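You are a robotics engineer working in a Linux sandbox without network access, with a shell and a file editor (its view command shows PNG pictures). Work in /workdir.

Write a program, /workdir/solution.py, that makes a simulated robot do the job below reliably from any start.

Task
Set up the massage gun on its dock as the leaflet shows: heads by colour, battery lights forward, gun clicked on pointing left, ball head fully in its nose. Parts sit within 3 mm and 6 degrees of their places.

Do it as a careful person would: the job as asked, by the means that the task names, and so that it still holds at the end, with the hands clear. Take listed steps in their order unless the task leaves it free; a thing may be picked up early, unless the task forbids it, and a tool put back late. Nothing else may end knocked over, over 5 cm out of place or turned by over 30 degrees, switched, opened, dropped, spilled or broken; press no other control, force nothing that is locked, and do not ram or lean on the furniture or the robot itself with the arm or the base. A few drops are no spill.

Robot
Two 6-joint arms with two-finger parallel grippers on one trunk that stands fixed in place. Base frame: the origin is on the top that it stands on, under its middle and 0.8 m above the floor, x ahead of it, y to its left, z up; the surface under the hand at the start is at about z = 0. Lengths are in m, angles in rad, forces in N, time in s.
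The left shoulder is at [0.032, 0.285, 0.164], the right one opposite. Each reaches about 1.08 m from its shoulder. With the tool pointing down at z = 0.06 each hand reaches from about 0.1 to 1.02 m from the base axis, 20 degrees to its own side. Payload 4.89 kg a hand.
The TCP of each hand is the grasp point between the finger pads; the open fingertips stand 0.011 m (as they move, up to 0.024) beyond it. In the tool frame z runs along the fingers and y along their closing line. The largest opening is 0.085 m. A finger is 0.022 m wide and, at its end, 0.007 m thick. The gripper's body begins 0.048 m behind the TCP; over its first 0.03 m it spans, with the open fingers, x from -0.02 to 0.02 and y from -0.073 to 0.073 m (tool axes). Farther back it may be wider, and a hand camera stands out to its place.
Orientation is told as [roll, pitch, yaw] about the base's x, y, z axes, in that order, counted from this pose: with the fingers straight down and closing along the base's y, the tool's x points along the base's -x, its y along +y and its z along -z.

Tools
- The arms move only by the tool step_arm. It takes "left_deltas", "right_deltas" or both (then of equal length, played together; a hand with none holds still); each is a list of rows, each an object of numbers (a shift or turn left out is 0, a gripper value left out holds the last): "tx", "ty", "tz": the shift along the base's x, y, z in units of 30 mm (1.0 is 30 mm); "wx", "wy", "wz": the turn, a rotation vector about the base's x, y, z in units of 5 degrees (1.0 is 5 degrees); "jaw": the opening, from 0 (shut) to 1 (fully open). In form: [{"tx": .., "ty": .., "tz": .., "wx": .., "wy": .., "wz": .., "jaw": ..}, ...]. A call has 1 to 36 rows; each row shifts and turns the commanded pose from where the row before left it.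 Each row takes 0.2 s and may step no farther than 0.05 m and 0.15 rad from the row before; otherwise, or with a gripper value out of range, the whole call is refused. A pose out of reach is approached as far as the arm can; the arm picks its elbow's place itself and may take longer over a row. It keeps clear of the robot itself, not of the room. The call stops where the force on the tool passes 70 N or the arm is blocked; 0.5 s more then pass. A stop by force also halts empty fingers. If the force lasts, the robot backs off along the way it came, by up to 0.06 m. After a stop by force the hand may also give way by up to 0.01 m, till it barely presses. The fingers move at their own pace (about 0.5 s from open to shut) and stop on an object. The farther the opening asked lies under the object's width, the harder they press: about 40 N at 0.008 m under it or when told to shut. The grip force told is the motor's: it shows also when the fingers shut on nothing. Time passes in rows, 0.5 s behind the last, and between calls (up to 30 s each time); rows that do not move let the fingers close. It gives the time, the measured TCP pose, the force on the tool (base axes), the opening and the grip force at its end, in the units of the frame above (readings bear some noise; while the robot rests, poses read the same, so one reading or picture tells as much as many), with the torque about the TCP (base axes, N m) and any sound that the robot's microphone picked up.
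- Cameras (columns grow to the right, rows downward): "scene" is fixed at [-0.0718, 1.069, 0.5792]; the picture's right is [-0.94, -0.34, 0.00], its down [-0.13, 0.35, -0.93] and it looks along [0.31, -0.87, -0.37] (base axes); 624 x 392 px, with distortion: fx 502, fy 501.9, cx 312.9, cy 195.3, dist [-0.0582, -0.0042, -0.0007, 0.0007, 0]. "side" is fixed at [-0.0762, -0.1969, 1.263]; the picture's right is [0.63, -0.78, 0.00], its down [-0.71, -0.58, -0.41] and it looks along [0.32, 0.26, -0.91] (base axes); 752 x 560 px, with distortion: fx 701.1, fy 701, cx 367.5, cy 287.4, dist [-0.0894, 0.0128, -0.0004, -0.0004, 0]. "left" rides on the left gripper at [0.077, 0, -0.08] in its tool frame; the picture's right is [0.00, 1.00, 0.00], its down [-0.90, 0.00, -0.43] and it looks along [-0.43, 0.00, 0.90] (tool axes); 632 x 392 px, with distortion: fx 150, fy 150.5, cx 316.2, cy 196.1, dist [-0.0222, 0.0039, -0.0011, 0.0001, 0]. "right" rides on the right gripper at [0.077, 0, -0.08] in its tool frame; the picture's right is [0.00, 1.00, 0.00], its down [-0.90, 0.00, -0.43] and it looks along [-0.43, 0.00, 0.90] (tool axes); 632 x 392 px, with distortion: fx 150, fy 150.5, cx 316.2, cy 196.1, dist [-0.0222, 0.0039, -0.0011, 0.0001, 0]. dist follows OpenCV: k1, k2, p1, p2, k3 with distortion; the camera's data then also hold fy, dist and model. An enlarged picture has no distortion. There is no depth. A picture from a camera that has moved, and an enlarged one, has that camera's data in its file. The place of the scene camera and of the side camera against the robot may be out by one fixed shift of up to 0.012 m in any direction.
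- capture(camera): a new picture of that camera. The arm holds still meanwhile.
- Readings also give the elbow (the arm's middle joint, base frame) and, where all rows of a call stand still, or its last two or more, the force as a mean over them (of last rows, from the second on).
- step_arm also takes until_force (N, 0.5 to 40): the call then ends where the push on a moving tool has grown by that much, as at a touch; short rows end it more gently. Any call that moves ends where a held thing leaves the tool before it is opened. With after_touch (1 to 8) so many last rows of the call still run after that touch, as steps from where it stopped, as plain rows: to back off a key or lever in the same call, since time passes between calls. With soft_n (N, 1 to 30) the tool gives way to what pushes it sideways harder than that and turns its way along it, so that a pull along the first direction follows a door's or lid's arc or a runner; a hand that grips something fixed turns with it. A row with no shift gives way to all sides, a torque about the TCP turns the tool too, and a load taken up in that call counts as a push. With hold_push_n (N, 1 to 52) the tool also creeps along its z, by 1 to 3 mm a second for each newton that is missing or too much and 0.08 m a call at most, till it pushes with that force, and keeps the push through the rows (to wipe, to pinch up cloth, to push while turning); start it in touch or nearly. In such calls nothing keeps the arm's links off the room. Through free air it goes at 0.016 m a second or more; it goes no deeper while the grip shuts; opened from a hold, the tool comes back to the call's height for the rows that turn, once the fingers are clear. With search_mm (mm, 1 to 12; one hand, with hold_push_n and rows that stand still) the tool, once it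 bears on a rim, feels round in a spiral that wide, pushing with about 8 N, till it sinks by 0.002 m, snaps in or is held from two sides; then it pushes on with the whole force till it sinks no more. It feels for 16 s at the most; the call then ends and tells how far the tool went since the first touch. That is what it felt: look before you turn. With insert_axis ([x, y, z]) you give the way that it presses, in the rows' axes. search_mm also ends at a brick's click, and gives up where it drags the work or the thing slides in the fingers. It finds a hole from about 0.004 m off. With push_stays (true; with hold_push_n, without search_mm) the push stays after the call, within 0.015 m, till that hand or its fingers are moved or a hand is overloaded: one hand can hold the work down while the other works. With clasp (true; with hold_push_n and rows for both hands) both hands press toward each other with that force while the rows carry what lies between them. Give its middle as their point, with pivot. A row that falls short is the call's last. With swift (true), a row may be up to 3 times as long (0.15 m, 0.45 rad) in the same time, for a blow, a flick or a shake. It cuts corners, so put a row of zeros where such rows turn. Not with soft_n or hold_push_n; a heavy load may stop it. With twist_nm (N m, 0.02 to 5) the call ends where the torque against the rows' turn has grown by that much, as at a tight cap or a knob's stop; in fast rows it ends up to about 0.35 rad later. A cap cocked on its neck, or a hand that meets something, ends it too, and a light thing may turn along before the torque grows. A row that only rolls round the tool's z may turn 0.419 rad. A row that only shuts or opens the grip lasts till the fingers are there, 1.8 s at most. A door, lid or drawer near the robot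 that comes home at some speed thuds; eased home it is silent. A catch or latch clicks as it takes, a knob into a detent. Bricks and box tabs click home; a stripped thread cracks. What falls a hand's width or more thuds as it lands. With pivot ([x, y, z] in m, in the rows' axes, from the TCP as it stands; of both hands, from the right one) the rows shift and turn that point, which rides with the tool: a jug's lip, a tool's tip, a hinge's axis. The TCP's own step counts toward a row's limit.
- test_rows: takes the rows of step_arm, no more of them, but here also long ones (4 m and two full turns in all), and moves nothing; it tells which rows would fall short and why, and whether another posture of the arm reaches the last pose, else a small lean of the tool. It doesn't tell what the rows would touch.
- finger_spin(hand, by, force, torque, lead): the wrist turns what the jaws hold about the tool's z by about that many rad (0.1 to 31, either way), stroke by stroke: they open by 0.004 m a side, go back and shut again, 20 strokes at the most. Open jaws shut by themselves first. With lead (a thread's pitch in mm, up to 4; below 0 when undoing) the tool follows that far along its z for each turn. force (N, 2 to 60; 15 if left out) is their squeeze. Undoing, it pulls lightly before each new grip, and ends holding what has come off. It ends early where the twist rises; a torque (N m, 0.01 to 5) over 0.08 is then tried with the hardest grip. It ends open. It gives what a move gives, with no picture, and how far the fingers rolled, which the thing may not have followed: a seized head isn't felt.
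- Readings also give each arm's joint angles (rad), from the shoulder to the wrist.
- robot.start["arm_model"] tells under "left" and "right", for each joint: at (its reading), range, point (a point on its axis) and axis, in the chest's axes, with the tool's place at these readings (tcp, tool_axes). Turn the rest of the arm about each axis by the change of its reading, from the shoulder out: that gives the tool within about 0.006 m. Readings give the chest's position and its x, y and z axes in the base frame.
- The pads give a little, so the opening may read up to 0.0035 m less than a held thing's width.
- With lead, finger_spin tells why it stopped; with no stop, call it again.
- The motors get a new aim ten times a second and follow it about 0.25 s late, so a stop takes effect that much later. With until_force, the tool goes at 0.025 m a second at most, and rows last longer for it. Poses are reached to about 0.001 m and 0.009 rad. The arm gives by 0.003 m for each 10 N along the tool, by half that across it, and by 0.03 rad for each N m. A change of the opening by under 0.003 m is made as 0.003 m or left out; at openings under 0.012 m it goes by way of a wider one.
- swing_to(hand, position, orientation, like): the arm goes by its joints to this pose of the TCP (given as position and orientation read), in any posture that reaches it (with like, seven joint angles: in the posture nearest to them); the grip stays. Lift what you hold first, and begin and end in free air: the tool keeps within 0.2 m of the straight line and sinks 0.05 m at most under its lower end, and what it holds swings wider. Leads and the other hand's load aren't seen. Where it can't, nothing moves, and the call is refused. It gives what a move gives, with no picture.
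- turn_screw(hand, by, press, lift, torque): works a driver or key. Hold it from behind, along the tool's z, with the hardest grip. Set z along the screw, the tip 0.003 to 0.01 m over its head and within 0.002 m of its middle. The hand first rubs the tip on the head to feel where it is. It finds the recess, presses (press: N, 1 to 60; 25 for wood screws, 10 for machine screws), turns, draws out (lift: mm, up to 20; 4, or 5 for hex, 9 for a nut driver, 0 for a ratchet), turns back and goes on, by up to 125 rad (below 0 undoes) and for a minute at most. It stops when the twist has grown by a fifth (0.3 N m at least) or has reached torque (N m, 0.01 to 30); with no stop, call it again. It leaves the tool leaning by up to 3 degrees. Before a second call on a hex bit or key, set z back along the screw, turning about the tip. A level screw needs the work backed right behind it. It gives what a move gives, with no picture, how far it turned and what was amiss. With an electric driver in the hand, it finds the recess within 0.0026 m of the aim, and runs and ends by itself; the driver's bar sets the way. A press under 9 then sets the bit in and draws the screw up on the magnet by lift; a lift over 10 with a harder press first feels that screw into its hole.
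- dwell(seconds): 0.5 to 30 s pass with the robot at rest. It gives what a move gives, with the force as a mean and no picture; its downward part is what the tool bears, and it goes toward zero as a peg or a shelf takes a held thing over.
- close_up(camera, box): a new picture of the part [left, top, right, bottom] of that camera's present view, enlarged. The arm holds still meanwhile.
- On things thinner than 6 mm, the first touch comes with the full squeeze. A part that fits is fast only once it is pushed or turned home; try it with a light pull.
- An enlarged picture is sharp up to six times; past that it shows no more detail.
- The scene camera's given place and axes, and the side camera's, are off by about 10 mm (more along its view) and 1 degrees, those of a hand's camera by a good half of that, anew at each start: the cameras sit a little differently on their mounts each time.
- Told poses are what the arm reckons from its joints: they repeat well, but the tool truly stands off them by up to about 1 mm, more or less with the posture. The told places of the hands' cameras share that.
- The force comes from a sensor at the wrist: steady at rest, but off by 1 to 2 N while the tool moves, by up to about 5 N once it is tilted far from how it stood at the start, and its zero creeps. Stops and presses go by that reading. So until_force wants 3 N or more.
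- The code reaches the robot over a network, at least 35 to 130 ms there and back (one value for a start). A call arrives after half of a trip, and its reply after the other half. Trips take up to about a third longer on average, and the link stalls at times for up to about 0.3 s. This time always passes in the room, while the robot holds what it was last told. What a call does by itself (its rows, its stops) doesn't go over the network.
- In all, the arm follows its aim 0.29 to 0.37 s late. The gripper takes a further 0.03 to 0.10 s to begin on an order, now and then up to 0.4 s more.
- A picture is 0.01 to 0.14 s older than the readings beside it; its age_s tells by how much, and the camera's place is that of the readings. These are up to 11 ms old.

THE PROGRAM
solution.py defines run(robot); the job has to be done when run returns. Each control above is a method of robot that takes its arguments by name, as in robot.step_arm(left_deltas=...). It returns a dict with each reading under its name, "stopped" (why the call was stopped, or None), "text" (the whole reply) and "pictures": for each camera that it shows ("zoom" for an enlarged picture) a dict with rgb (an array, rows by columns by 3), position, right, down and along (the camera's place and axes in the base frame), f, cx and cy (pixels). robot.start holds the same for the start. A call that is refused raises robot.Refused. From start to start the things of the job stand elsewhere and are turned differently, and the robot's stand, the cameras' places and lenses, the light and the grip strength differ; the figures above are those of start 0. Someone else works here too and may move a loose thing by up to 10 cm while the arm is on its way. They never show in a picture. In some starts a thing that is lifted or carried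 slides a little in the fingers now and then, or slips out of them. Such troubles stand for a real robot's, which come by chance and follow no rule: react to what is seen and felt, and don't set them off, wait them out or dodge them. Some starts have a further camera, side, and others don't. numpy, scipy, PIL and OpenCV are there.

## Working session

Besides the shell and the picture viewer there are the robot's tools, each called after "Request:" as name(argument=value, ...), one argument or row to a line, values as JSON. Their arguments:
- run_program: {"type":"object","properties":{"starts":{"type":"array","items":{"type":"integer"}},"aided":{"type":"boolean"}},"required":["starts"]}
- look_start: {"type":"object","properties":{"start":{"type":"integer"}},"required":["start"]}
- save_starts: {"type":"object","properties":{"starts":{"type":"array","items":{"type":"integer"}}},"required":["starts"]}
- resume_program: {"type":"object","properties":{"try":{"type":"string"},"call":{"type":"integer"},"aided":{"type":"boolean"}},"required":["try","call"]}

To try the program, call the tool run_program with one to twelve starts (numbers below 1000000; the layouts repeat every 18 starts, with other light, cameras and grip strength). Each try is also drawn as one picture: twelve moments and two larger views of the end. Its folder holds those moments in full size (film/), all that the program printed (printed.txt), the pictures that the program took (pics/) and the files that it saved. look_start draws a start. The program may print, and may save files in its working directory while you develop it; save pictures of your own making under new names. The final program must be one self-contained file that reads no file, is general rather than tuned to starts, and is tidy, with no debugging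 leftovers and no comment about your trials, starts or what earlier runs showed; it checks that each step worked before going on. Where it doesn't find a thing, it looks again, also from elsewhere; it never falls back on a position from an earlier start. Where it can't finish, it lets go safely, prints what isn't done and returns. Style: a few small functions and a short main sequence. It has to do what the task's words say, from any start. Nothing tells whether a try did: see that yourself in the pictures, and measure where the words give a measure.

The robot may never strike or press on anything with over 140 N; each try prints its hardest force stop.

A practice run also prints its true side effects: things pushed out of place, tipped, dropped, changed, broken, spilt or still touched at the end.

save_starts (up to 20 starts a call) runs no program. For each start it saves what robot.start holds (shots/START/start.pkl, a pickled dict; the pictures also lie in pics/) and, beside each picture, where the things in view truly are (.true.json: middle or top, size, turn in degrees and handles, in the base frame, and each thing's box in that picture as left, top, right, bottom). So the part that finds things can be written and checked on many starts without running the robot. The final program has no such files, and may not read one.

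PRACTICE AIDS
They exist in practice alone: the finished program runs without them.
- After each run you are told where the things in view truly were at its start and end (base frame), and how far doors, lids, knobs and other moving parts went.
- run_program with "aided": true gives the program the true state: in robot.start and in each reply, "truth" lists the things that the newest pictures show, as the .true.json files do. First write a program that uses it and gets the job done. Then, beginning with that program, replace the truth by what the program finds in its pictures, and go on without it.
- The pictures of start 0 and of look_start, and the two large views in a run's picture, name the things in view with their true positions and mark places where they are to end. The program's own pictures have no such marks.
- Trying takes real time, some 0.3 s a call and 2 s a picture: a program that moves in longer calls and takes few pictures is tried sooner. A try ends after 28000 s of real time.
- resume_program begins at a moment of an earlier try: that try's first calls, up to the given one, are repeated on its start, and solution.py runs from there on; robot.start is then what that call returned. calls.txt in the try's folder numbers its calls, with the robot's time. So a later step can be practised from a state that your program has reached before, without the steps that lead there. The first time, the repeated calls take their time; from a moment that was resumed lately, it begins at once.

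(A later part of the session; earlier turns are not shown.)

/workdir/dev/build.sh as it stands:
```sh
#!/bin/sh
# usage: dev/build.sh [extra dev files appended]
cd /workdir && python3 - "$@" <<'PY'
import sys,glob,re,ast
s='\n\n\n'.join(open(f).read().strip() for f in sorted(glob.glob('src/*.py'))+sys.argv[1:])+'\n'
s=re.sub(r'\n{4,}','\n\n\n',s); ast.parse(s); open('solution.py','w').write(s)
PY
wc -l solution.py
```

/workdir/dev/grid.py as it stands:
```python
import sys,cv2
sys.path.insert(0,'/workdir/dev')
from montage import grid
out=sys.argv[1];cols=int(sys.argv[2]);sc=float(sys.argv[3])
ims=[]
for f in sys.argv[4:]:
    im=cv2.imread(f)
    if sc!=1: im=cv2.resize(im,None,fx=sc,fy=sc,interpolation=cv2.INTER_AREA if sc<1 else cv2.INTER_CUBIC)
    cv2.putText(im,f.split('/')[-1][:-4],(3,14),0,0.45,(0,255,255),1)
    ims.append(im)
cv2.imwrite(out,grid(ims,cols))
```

View /workdir/runs/023_start315/film.png

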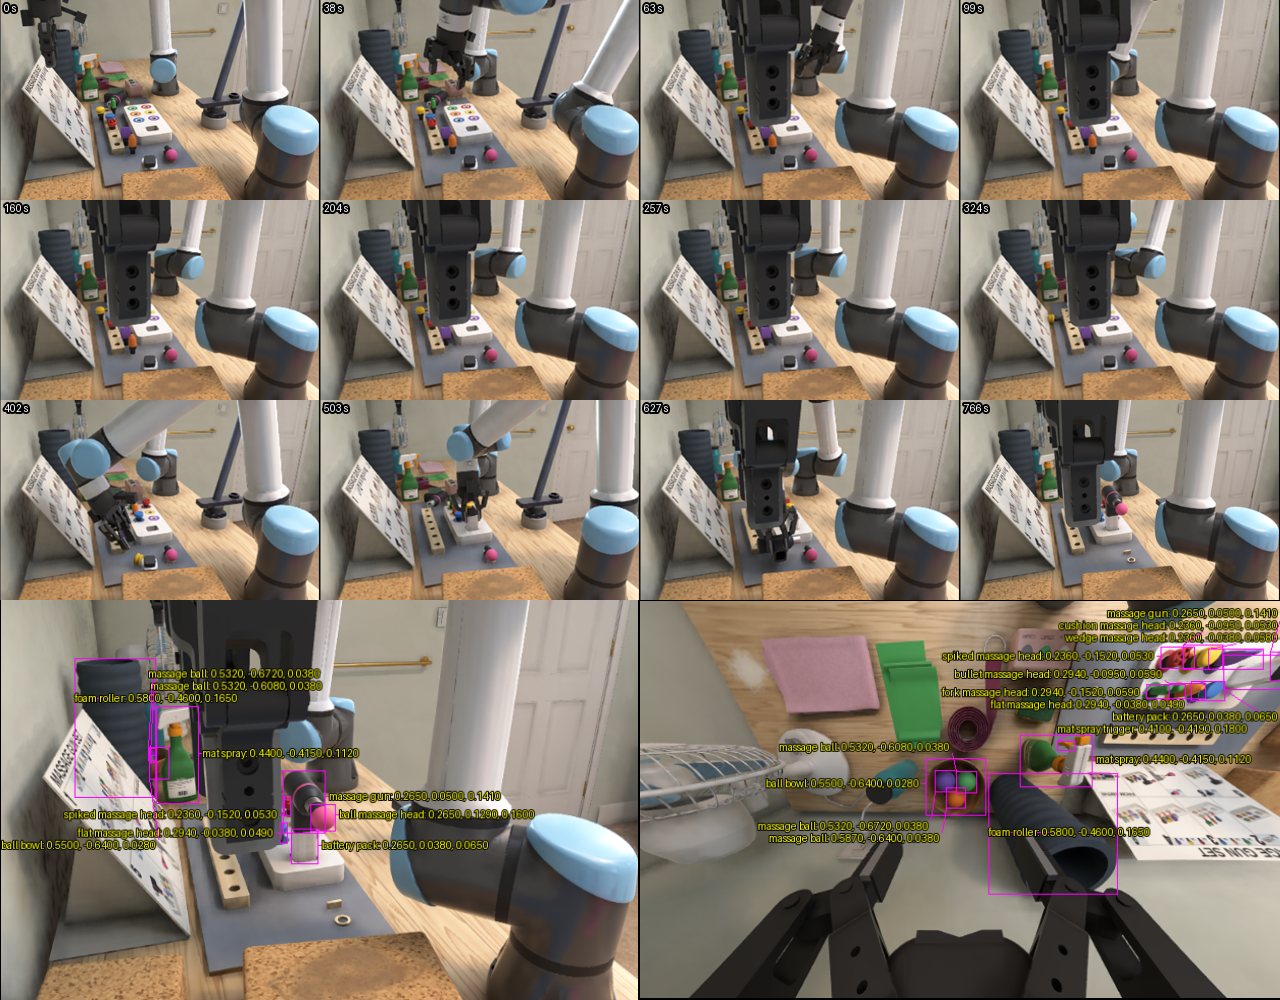

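```bash
cd /workdir && ls runs/023_start315/pics/*zoom.png | sed -n 24,62p | xargs -n1 basename | tr '\n' ' '; python3 dev/grid.py view/a.png 5 0.5 $(ls runs/023_start315/pics/*zoom.png | sed -n 31,60p)
```

```text
063_zoom.png 064_zoom.png 072_zoom.png 073_zoom.png 083_zoom.png 086_zoom.png 090_zoom.png 091_zoom.png 098_zoom.png 099_zoom.png 106_zoom.png 108_zoom.png 114_zoom.png 115_zoom.png 122_zoom.png 123_zoom.png 131_zoom.png 133_zoom.png 137_zoom.png 138_zoom.png 140_zoom.png 142_zoom.png 144_zoom.png 147_zoom.png 150_zoom.png 151_zoom.png 160_zoom.png 161_zoom.png 168_zoom.png 170_zoom.png 174_zoom.png 175_zoom.png 181_zoom.png 190_zoom.png 193_zoom.png 195_zoom.png 197_zoom.png 201_zoom.png 202_zoom.png 
```

View /workdir/view/a.png

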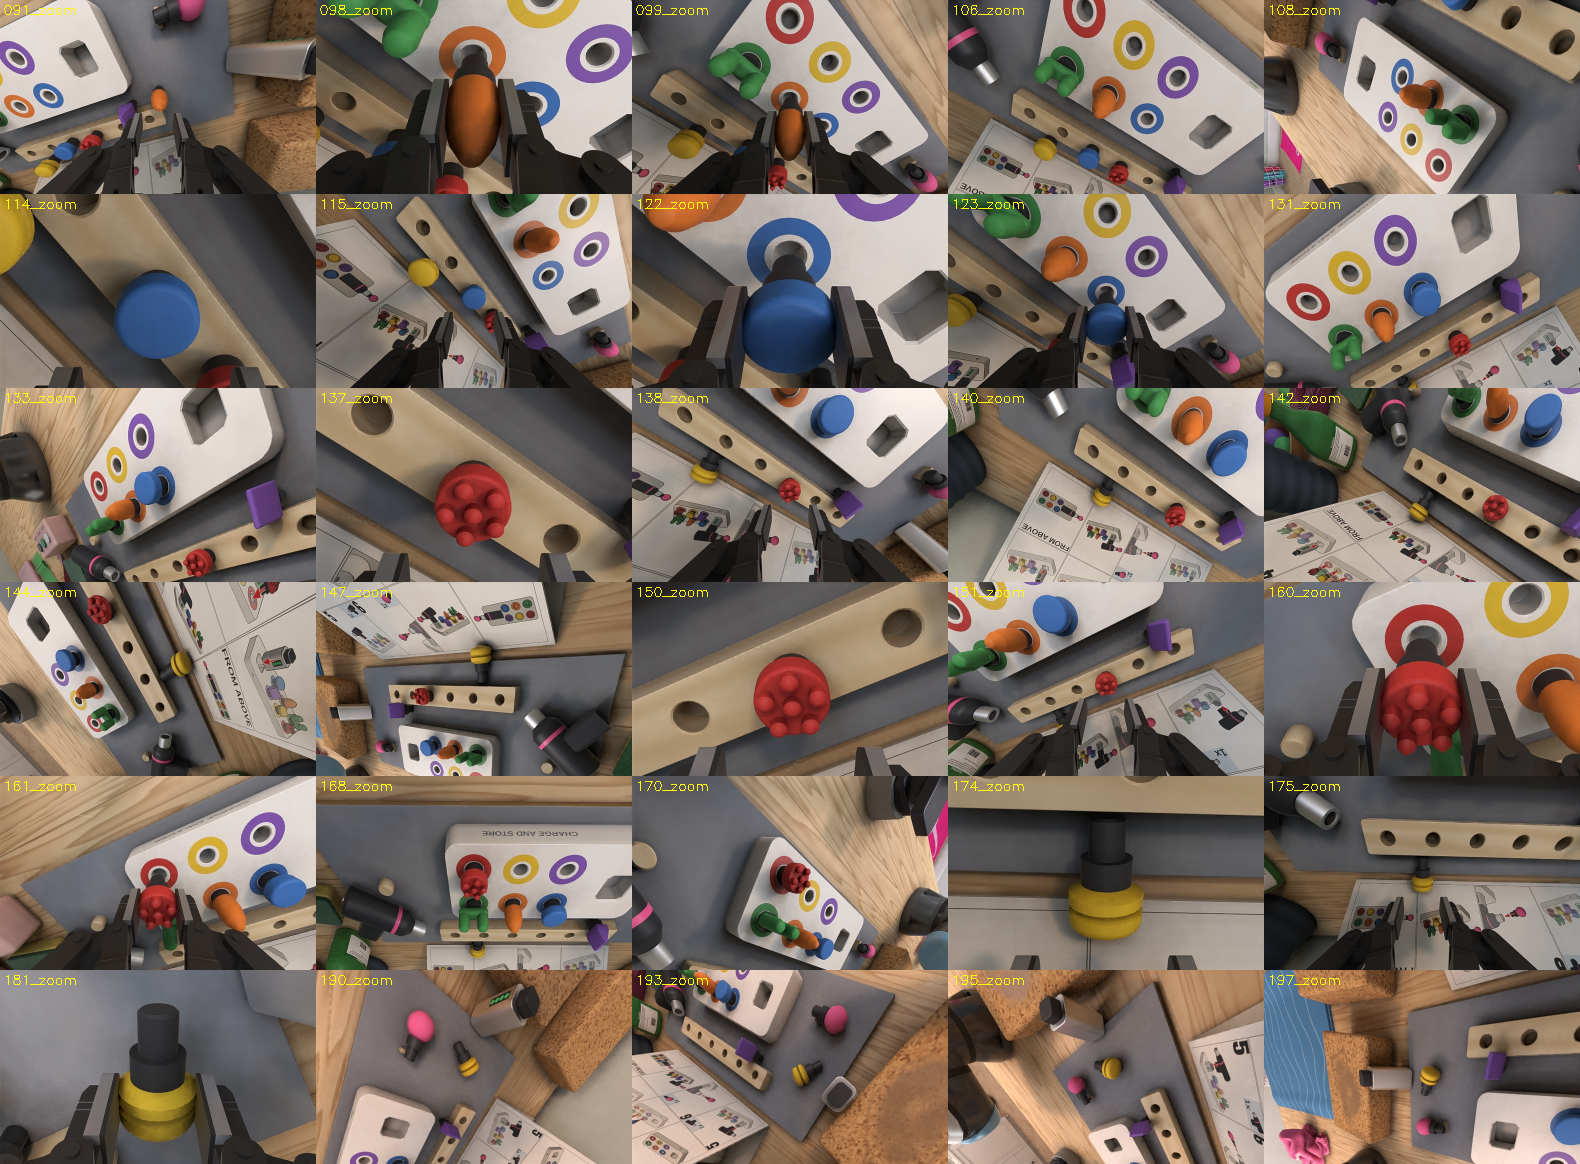

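```bash
cd /workdir && python3 - <<'EOF'
import glob
pics=sorted(glob.glob('runs/023_start315/pics/*zoom.png')); L=[l.strip() for l in open('runs/023_start315/calls.txt')]
cu=[i for i,l in enumerate(L) if 'close_up' in l]; m={int(p.split('/')[-1][:3]):i for p,i in zip(pics,cu)}
print(len(pics),len(cu)); print('\n'.join(L[m[114]-3:m[123]+3]))
EOF
cat > solution.py <<'EOF'
def run(robot):
    r=robot.capture(camera='right')
    print([(t['centre'],t['tilt']) for t in r['truth'] if 'cushion' in t['name']], robot.start['right_position'], robot.start['right_orientation'], robot.start['right_contact_force'],robot.start['right_width'])
    robot.capture(camera='side') if 'side' in robot.start.get('pictures',{}) else None
EOF
python3 dev/grid.py view/a.png 2 1 runs/023_start315/pics/{114,115,122,123}_zoom.png
```

```text
113 113
89 235.7 s step_arm
90 236.6 s step_arm
91 237.7 s step_arm
92 237.8 s close_up
93 237.8 s close_up
94 239.1 s step_arm
95 242.0 s step_arm
96 243.9 s step_arm
97 245.0 s step_arm
98 248.4 s step_arm
99 248.4 s close_up
100 248.6 s close_up
101 249.8 s step_arm
102 250.8 s step_arm
```

View /workdir/view/a.png

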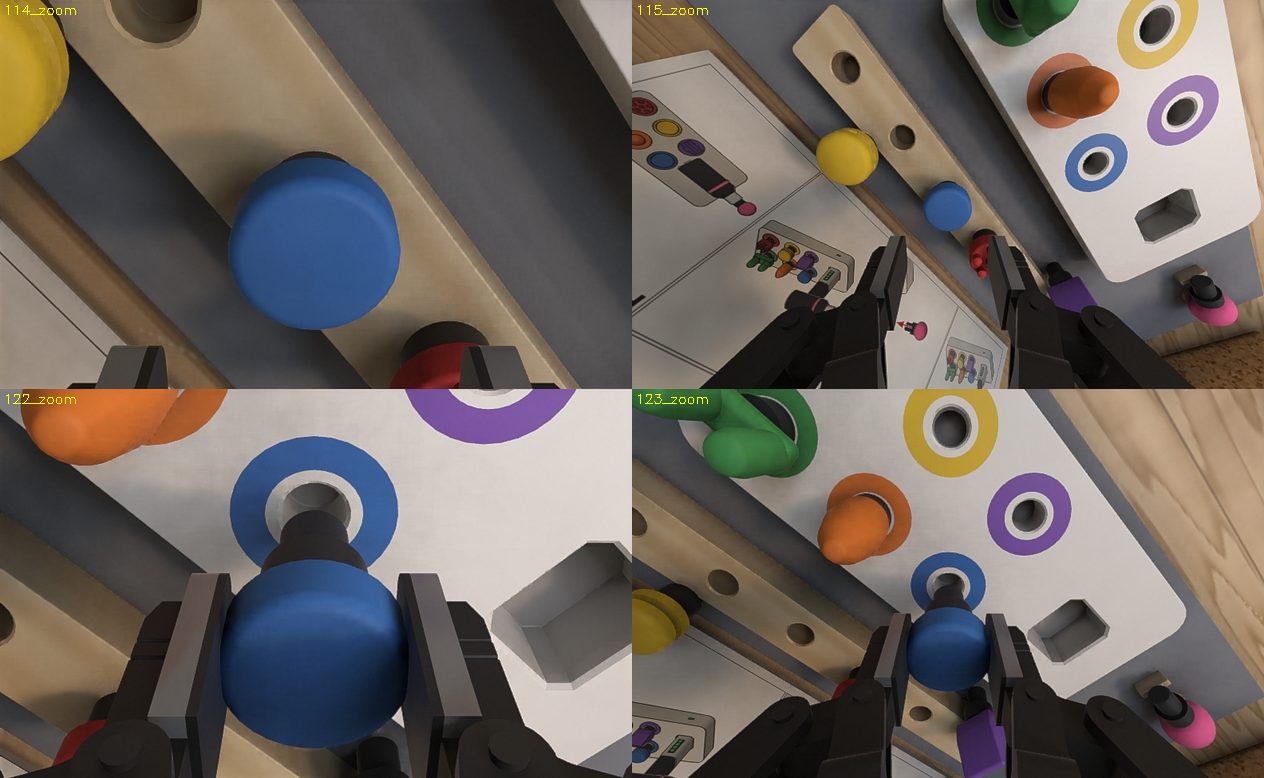

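Request:
resume_program(
  try="023_start315",
  call=100,
  aided=true,
)

```text
start 315: the program ran to its end; ended at 249 s after 1 calls; force stops 0; side effects: mg flat is still touched; picture: runs/025_start315/film.png
truly, at the start (base frame, m): flat massage head middle [0.395, -0.078, 0.037], turned -90.0 degrees; bullet massage head middle [0.352, 0.121, 0.043], turned -159.0 degrees; fork massage head middle [0.366, -0.19, 0.046], turned -90.0 degrees; wedge massage head middle [0.362, 0.065, 0.042], turned -5.0 degrees; cushion massage head middle [0.424, -0.145, 0.041], turned 8.0 degrees; spiked massage head middle [0.395, -0.023, 0.041], turned -90.0 degrees; battery pack middle [0.343, 0.275, 0.053], turned -100.0 degrees; ball massage head middle [0.25, 0.181, 0.029], turned -90.0 degrees; massage gun middle [0.352, -0.307, 0.032], turned -128.0 degrees; foam roller middle [0.58, -0.46, 0.165], turned 0.0 degrees; mat spray trigger middle [0.41, -0.419, 0.18], turned to -0.0 degrees (shut 0.0, open 20.0); massage gun leaflet middle [0.568, -0.05, 0.133], turned -90.0 degrees; mat spray middle [0.44, -0.415, 0.112], turned 8.0 degrees; massage ball middle [0.532, -0.608, 0.038], turned 0.0 degrees; massage ball middle [0.587, -0.64, 0.038], turned 0.0 degrees; ball bowl middle [0.55, -0.64, 0.028], turned 0.0 degrees
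truly, at the end (base frame, m): flat massage head middle [0.294, -0.038, 0.08], turned -98.0 degrees; bullet massage head middle [0.294, -0.096, 0.059], turned -95.0 degrees; fork massage head middle [0.294, -0.152, 0.059], turned -90.0 degrees; wedge massage head middle [0.362, 0.065, 0.042], turned -5.0 degrees; cushion massage head middle [0.424, -0.145, 0.041], turned 9.0 degrees; spiked massage head middle [0.395, -0.023, 0.041], turned -90.0 degrees; battery pack middle [0.343, 0.275, 0.053], turned -100.0 degrees; ball massage head middle [0.25, 0.181, 0.029], turned -91.0 degrees; massage gun middle [0.352, -0.307, 0.032], turned -128.0 degrees; charging dock middle [0.265, -0.05, 0.026], turned -90.0 degrees; massage gun work board middle [0.32, -0.05, 0.016], turned -90.0 degrees; massage gun leaflet middle [0.568, -0.05, 0.133], turned -90.0 degrees; add key middle [0.231, -0.405, 0.059], slid to -0.0 (shut 0.0, open 0.002); sponge middle [0.325, -0.425, 0.016]; mat spray trigger middle [0.41, -0.419, 0.18], turned to -0.0 degrees (shut 0.0, open 20.0); mat spray middle [0.44, -0.415, 0.112], turned 8.0 degrees
truly, parts that move: mat spray trigger turns from 0 (shut) to 20 (open) degrees: -0 at the start, -0 to -0 on the way, -0 at the end; add key slides from 0 (shut) to 2 (open) mm: -0 at the start, -0 to -0 on the way, -0 at the end; start key slides from 0 (shut) to 2 (open) mm: -0 at the start, -0 to -0 on the way, -0 at the end; clear key slides from 0 (shut) to 2 (open) mm: -0 at the start, -0 to -0 on the way, -0 at the end
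[([0.424, -0.145, 0.041], 3)] [0.2932, -0.0388, 0.1091] [0.0, 0.004, 0.787] [0.0, -0.3, -0.2] 0.0336
```

```bash
cd /workdir && dev/build.sh && sed -n '/MOVE ball/,$p' runs/024_start326/log.txt | cut -c1-190 | head -24; sed -n '/MOVE gun/,$p' runs/024_start341/log.txt | cut -c1-190 | head -38; for r in 020 021 022 024; do echo $r $(ls -d runs/${r}_* | wc -l) $(python3 dev/brief.py $r | grep "feel short" | sed 's/.*<//' | sort | uniq -c | tr '\n' ' '); done
```

```text
1310 solution.py
[257 774s] == MOVE ball head left cost 3.5 w 36 lean 1/0 from [0.25, 0.181, 0.029] to [0.265, 0.128, 0.161] cam [0.0, 1.0, 0.0]
[261 786s]   confirm ball head True [261] share 0.90 vis 202 err [0.3, -0.2, 0.3] tilt 89.4/90
[264 790s]   feel short 0.9 off [0.6, -0.1, -0.7] F [-0.5, 0.0, 0.1]
[266 794s]   picked w 0.0355 grip 37.2
[268 799s]   gauge [268] shares [0.81, 0.57] vis 180 tip shift [-0.0, 0.2, -0.3] rot [0.0, 0.1, -0.2] err [0.0, -0.2, -0.1] tilt 89.6/90
[269 800s]   confirm dock True [269] share 0.87 vis 131 err [0.3, -1.3, -0.1] tilt 0.1/0 dyaw -0.2
[270 800s]   confirm gun True [270] share 0.77 vis 308 err [0.1, -0.6, 0.3] tilt 0.1/0 dyaw -0.3
[274 811s]   feel short 16.9 off [0.4, 16.9, -0.1] F [0.0, 0.6, -0.6]
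[276 813s]   gauge [276] shares [0.81, 0.59] vis 185 tip shift [0.1, 0.3, -0.6] rot [0.0, -0.2, -0.4] err [0.9, -0.6, -0.1] tilt 90.1/90
[277 814s]   confirm dock True [277] share 0.90 vis 126 err [0.1, -1.1, -0.1] tilt 0.1/0 dyaw -0.3
[278 814s]   confirm gun True [278] share 0.80 vis 304 err [0.2, -0.2, 0.4] tilt 0.1/0 dyaw -0.3
[281 827s]   feel short 3.2 off [-0.0, 3.2, -0.5] F [0.0, 1.0, 0.0]
[282 830s]   feel short 1.0 off [0.4, 0.4, 0.8] F [-0.6, 0.9, -0.5]
[288 847s]   confirm dock True [286, 288] share 0.97 vis 1333 err [0.3, -0.3, 0.2] tilt 0.1/0 dyaw -0.0
[288 847s]   confirm gun True [286, 288] share 0.91 vis 1071 err [-0.1, 0.3, 0.0] tilt 0.1/0 dyaw 0.6
[288 847s]   confirm ball head True [286, 288] share 0.91 vis 326 err [0.1, -0.5, -0.4] tilt 93.6/94
[288 847s]   inspected ball head seated [0.5, 0.6, -1.6] tilt 3.7 yaw 2.5 | true [0.266, 0.129, 0.16] 112.0 94 [0.7, -0.6, 0.4]
[294 861s]   confirm dock True [290, 292, 294] share 0.97 vis 3738 err [0.2, -0.2, 0.9] tilt 0.1/0 dyaw -0.0
[295 867s] TRUE {'flat': ([0.294, -0.038, 0.049], -73.0, 0), 'bull': ([0.294, -0.095, 0.059], 115.0, 0), 'fork': ([0.294, -0.152, 0.059], -90.0, 0), 'wedg': ([0.236, -0.038, 0.058], -90.0, 0
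[295 867s] END
[189 604s] == MOVE gun right cost 9.0 w 35 lean 26/60 from [0.249, -0.32, 0.032] to [0.264, 0.05, 0.141] cam [0.5, -0.0, -0.9]
[192 611s]   confirm gun True [192] share 0.86 vis 418 err [-0.2, -0.5, -0.6] tilt 86.1/86 dyaw 0.1
[195 615s]   feel short 1.0 off [0.3, -0.8, -0.3] F [1.0, 1.0, -0.1]
[197 621s]   picked w 0.036 grip 40.7
[199 635s]   gauge [199] shares [0.72, 0.34] vis 287 tip shift [-0.6, -0.2, 1.2] rot [0.1, 2.6, -0.1] err [-2.0, 0.5, -0.2] tilt 2.7/5 dyaw -0.0
[200 636s]   confirm dock True [200] share 0.96 vis 532 err [-1.2, -0.4, 0.5] tilt 0.1/0 dyaw -0.3
[204 651s]   feel short 19.5 off [-0.7, 0.4, 19.4] F [0.5, 2.7, -2.5]
[207 656s]   gauge [207] shares [0.79, 0.41] vis 157 tip shift [-0.8, -0.2, 0.5] rot [0.3, 3.7, -0.3] err [-2.2, 0.2, 0.2] tilt 0.8/2 dyaw -0.2
[208 657s]   confirm dock True [208] share 0.96 vis 523 err [-0.8, 0.0, 0.2] tilt 0.1/0 dyaw -0.1
[210 676s]   feel short 5.8 off [-0.6, -0.1, 5.8] F [-1.5, 3.1, -2.0]
[217 695s]   confirm dock True [215, 217] share 0.98 vis 1475 err [-1.4, -0.2, -0.1] tilt 0.1/0 dyaw -0.2
[217 695s]   confirm gun True [215, 217] share 0.93 vis 1105 err [-1.2, 0.3, -0.2] tilt 0.1/0 dyaw -0.2
[217 695s]   inspected gun seated [0.8, -0.1, 0.9] tilt 0.0 yaw -0.1 | true [0.266, 0.05, 0.142] -90.0 0 
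[217 695s] == PRESS
[220 713s]   feel short 7.1 off [0.8, -0.4, 7.0] F [0.4, 0.6, 1.0]
[225 738s]    reply right None snap F [-2.4, -2.8, 31.5] at [0.2659, 0.0389, 0.2085] w 0.0
[228 746s]   pressed, clicked True
[232 755s]   confirm dock True [230, 232] share 0.99 vis 1455 err [-1.4, -0.2, -0.1] tilt 0.1/0 dyaw -0.2
[232 755s]   confirm gun True [230, 232] share 0.94 vis 1102 err [-1.6, 0.6, -0.2] tilt 0.1/0 dyaw -0.2
[232 755s]   inspected gun seated [0.4, 0.2, -0.1] tilt 0.0 yaw -0.1 | true [0.266, 0.05, 0.141] -90.0 0 
[232 755s] == MOVE ball head left cost 3.5 w 36 lean 0/0 from [0.25, 0.18, 0.029] to [0.264, 0.128, 0.161] cam [0.0, 1.0, -0.0]
[237 768s]   confirm ball head True [237] share 0.92 vis 202 err [0.1, -0.7, 0.2] tilt 89.8/90
[240 773s]   feel short 0.7 off [0.6, -0.0, -0.4] F [-0.1, 0.3, 0.4]
[242 778s]   picked w 0.0355 grip 37.3
[244 784s]   gauge [244] shares [0.77, 0.63] vis 184 tip shift [0.0, -0.3, 0.5] rot [0.0, 0.1, 0.1] err [0.3, -0.8, -0.5] tilt 90.2/90
[245 785s]   confirm dock True [245] share 0.98 vis 120 err [-0.5, -1.1, -0.1] tilt 0.1/0 dyaw -0.1
[246 786s]   confirm gun True [246] share 0.75 vis 328 err [-0.5, -0.7, -0.1] tilt 0.1/0 dyaw -0.2
[248 791s]   feel short 18.5 off [-0.0, 18.5, -0.3] F [-0.4, 0.9, 0.4]
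[250 794s]   gauge [250] shares [0.77, 0.48] vis 181 tip shift [-0.1, -0.2, 2.5] rot [0.0, 3.7, 0.1] err [0.1, -1.0, -0.5] tilt 86.7/86
[251 795s]   confirm dock True [251] share 0.98 vis 117 err [-0.2, -1.2, -0.1] tilt 0.1/0 dyaw -0.2
[252 796s]   confirm gun True [252] share 0.78 vis 320 err [-0.4, -0.8, -0.1] tilt 0.1/0 dyaw -0.1
[254 810s]   feel short 2.5 off [-0.1, 2.5, -0.0] F [-0.1, 1.0, -0.4]
[255 813s]   feel short 0.4 off [0.2, 0.4, -0.1] F [0.4, 0.8, -0.5]
[261 830s]   confirm dock True [259, 261] share 0.96 vis 1316 err [-0.5, -0.3, 0.2] tilt 0.1/0 dyaw -0.2
[261 830s]   confirm gun True [259, 261] share 0.89 vis 1037 err [-0.8, 0.2, -0.3] tilt 0.1/0 dyaw -0.2
[261 830s]   confirm ball head True [259, 261] share 0.93 vis 323 err [-0.8, -0.7, -0.7] tilt 93.6/94
[261 830s]   inspected ball head seated [0.0, 0.2, -1.8] tilt 3.6 yaw 1.1 | true [0.266, 0.129, 0.16] 89.0 94 [0.8, -0.2, 0.4]
[267 844s]   confirm dock True [263, 265, 267] share 0.98 vis 3706 err [-0.5, -0.2, 0.5] tilt 0.1/0 dyaw -0.1
020 8 1 batter> 2 bullet> 1 cushio> 1 gun ri> 1 wedge >
021 9 11 bullet> 2 fork h>
022 5
024 5 2 ball h> 1 gun ri>
```

```bash
cd /workdir && dev/build.sh && cp solution.py dev/final_v2.py && grep -c -E "pickle|truth|Spy" solution.py
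```

```text
1310 solution.py
0
```

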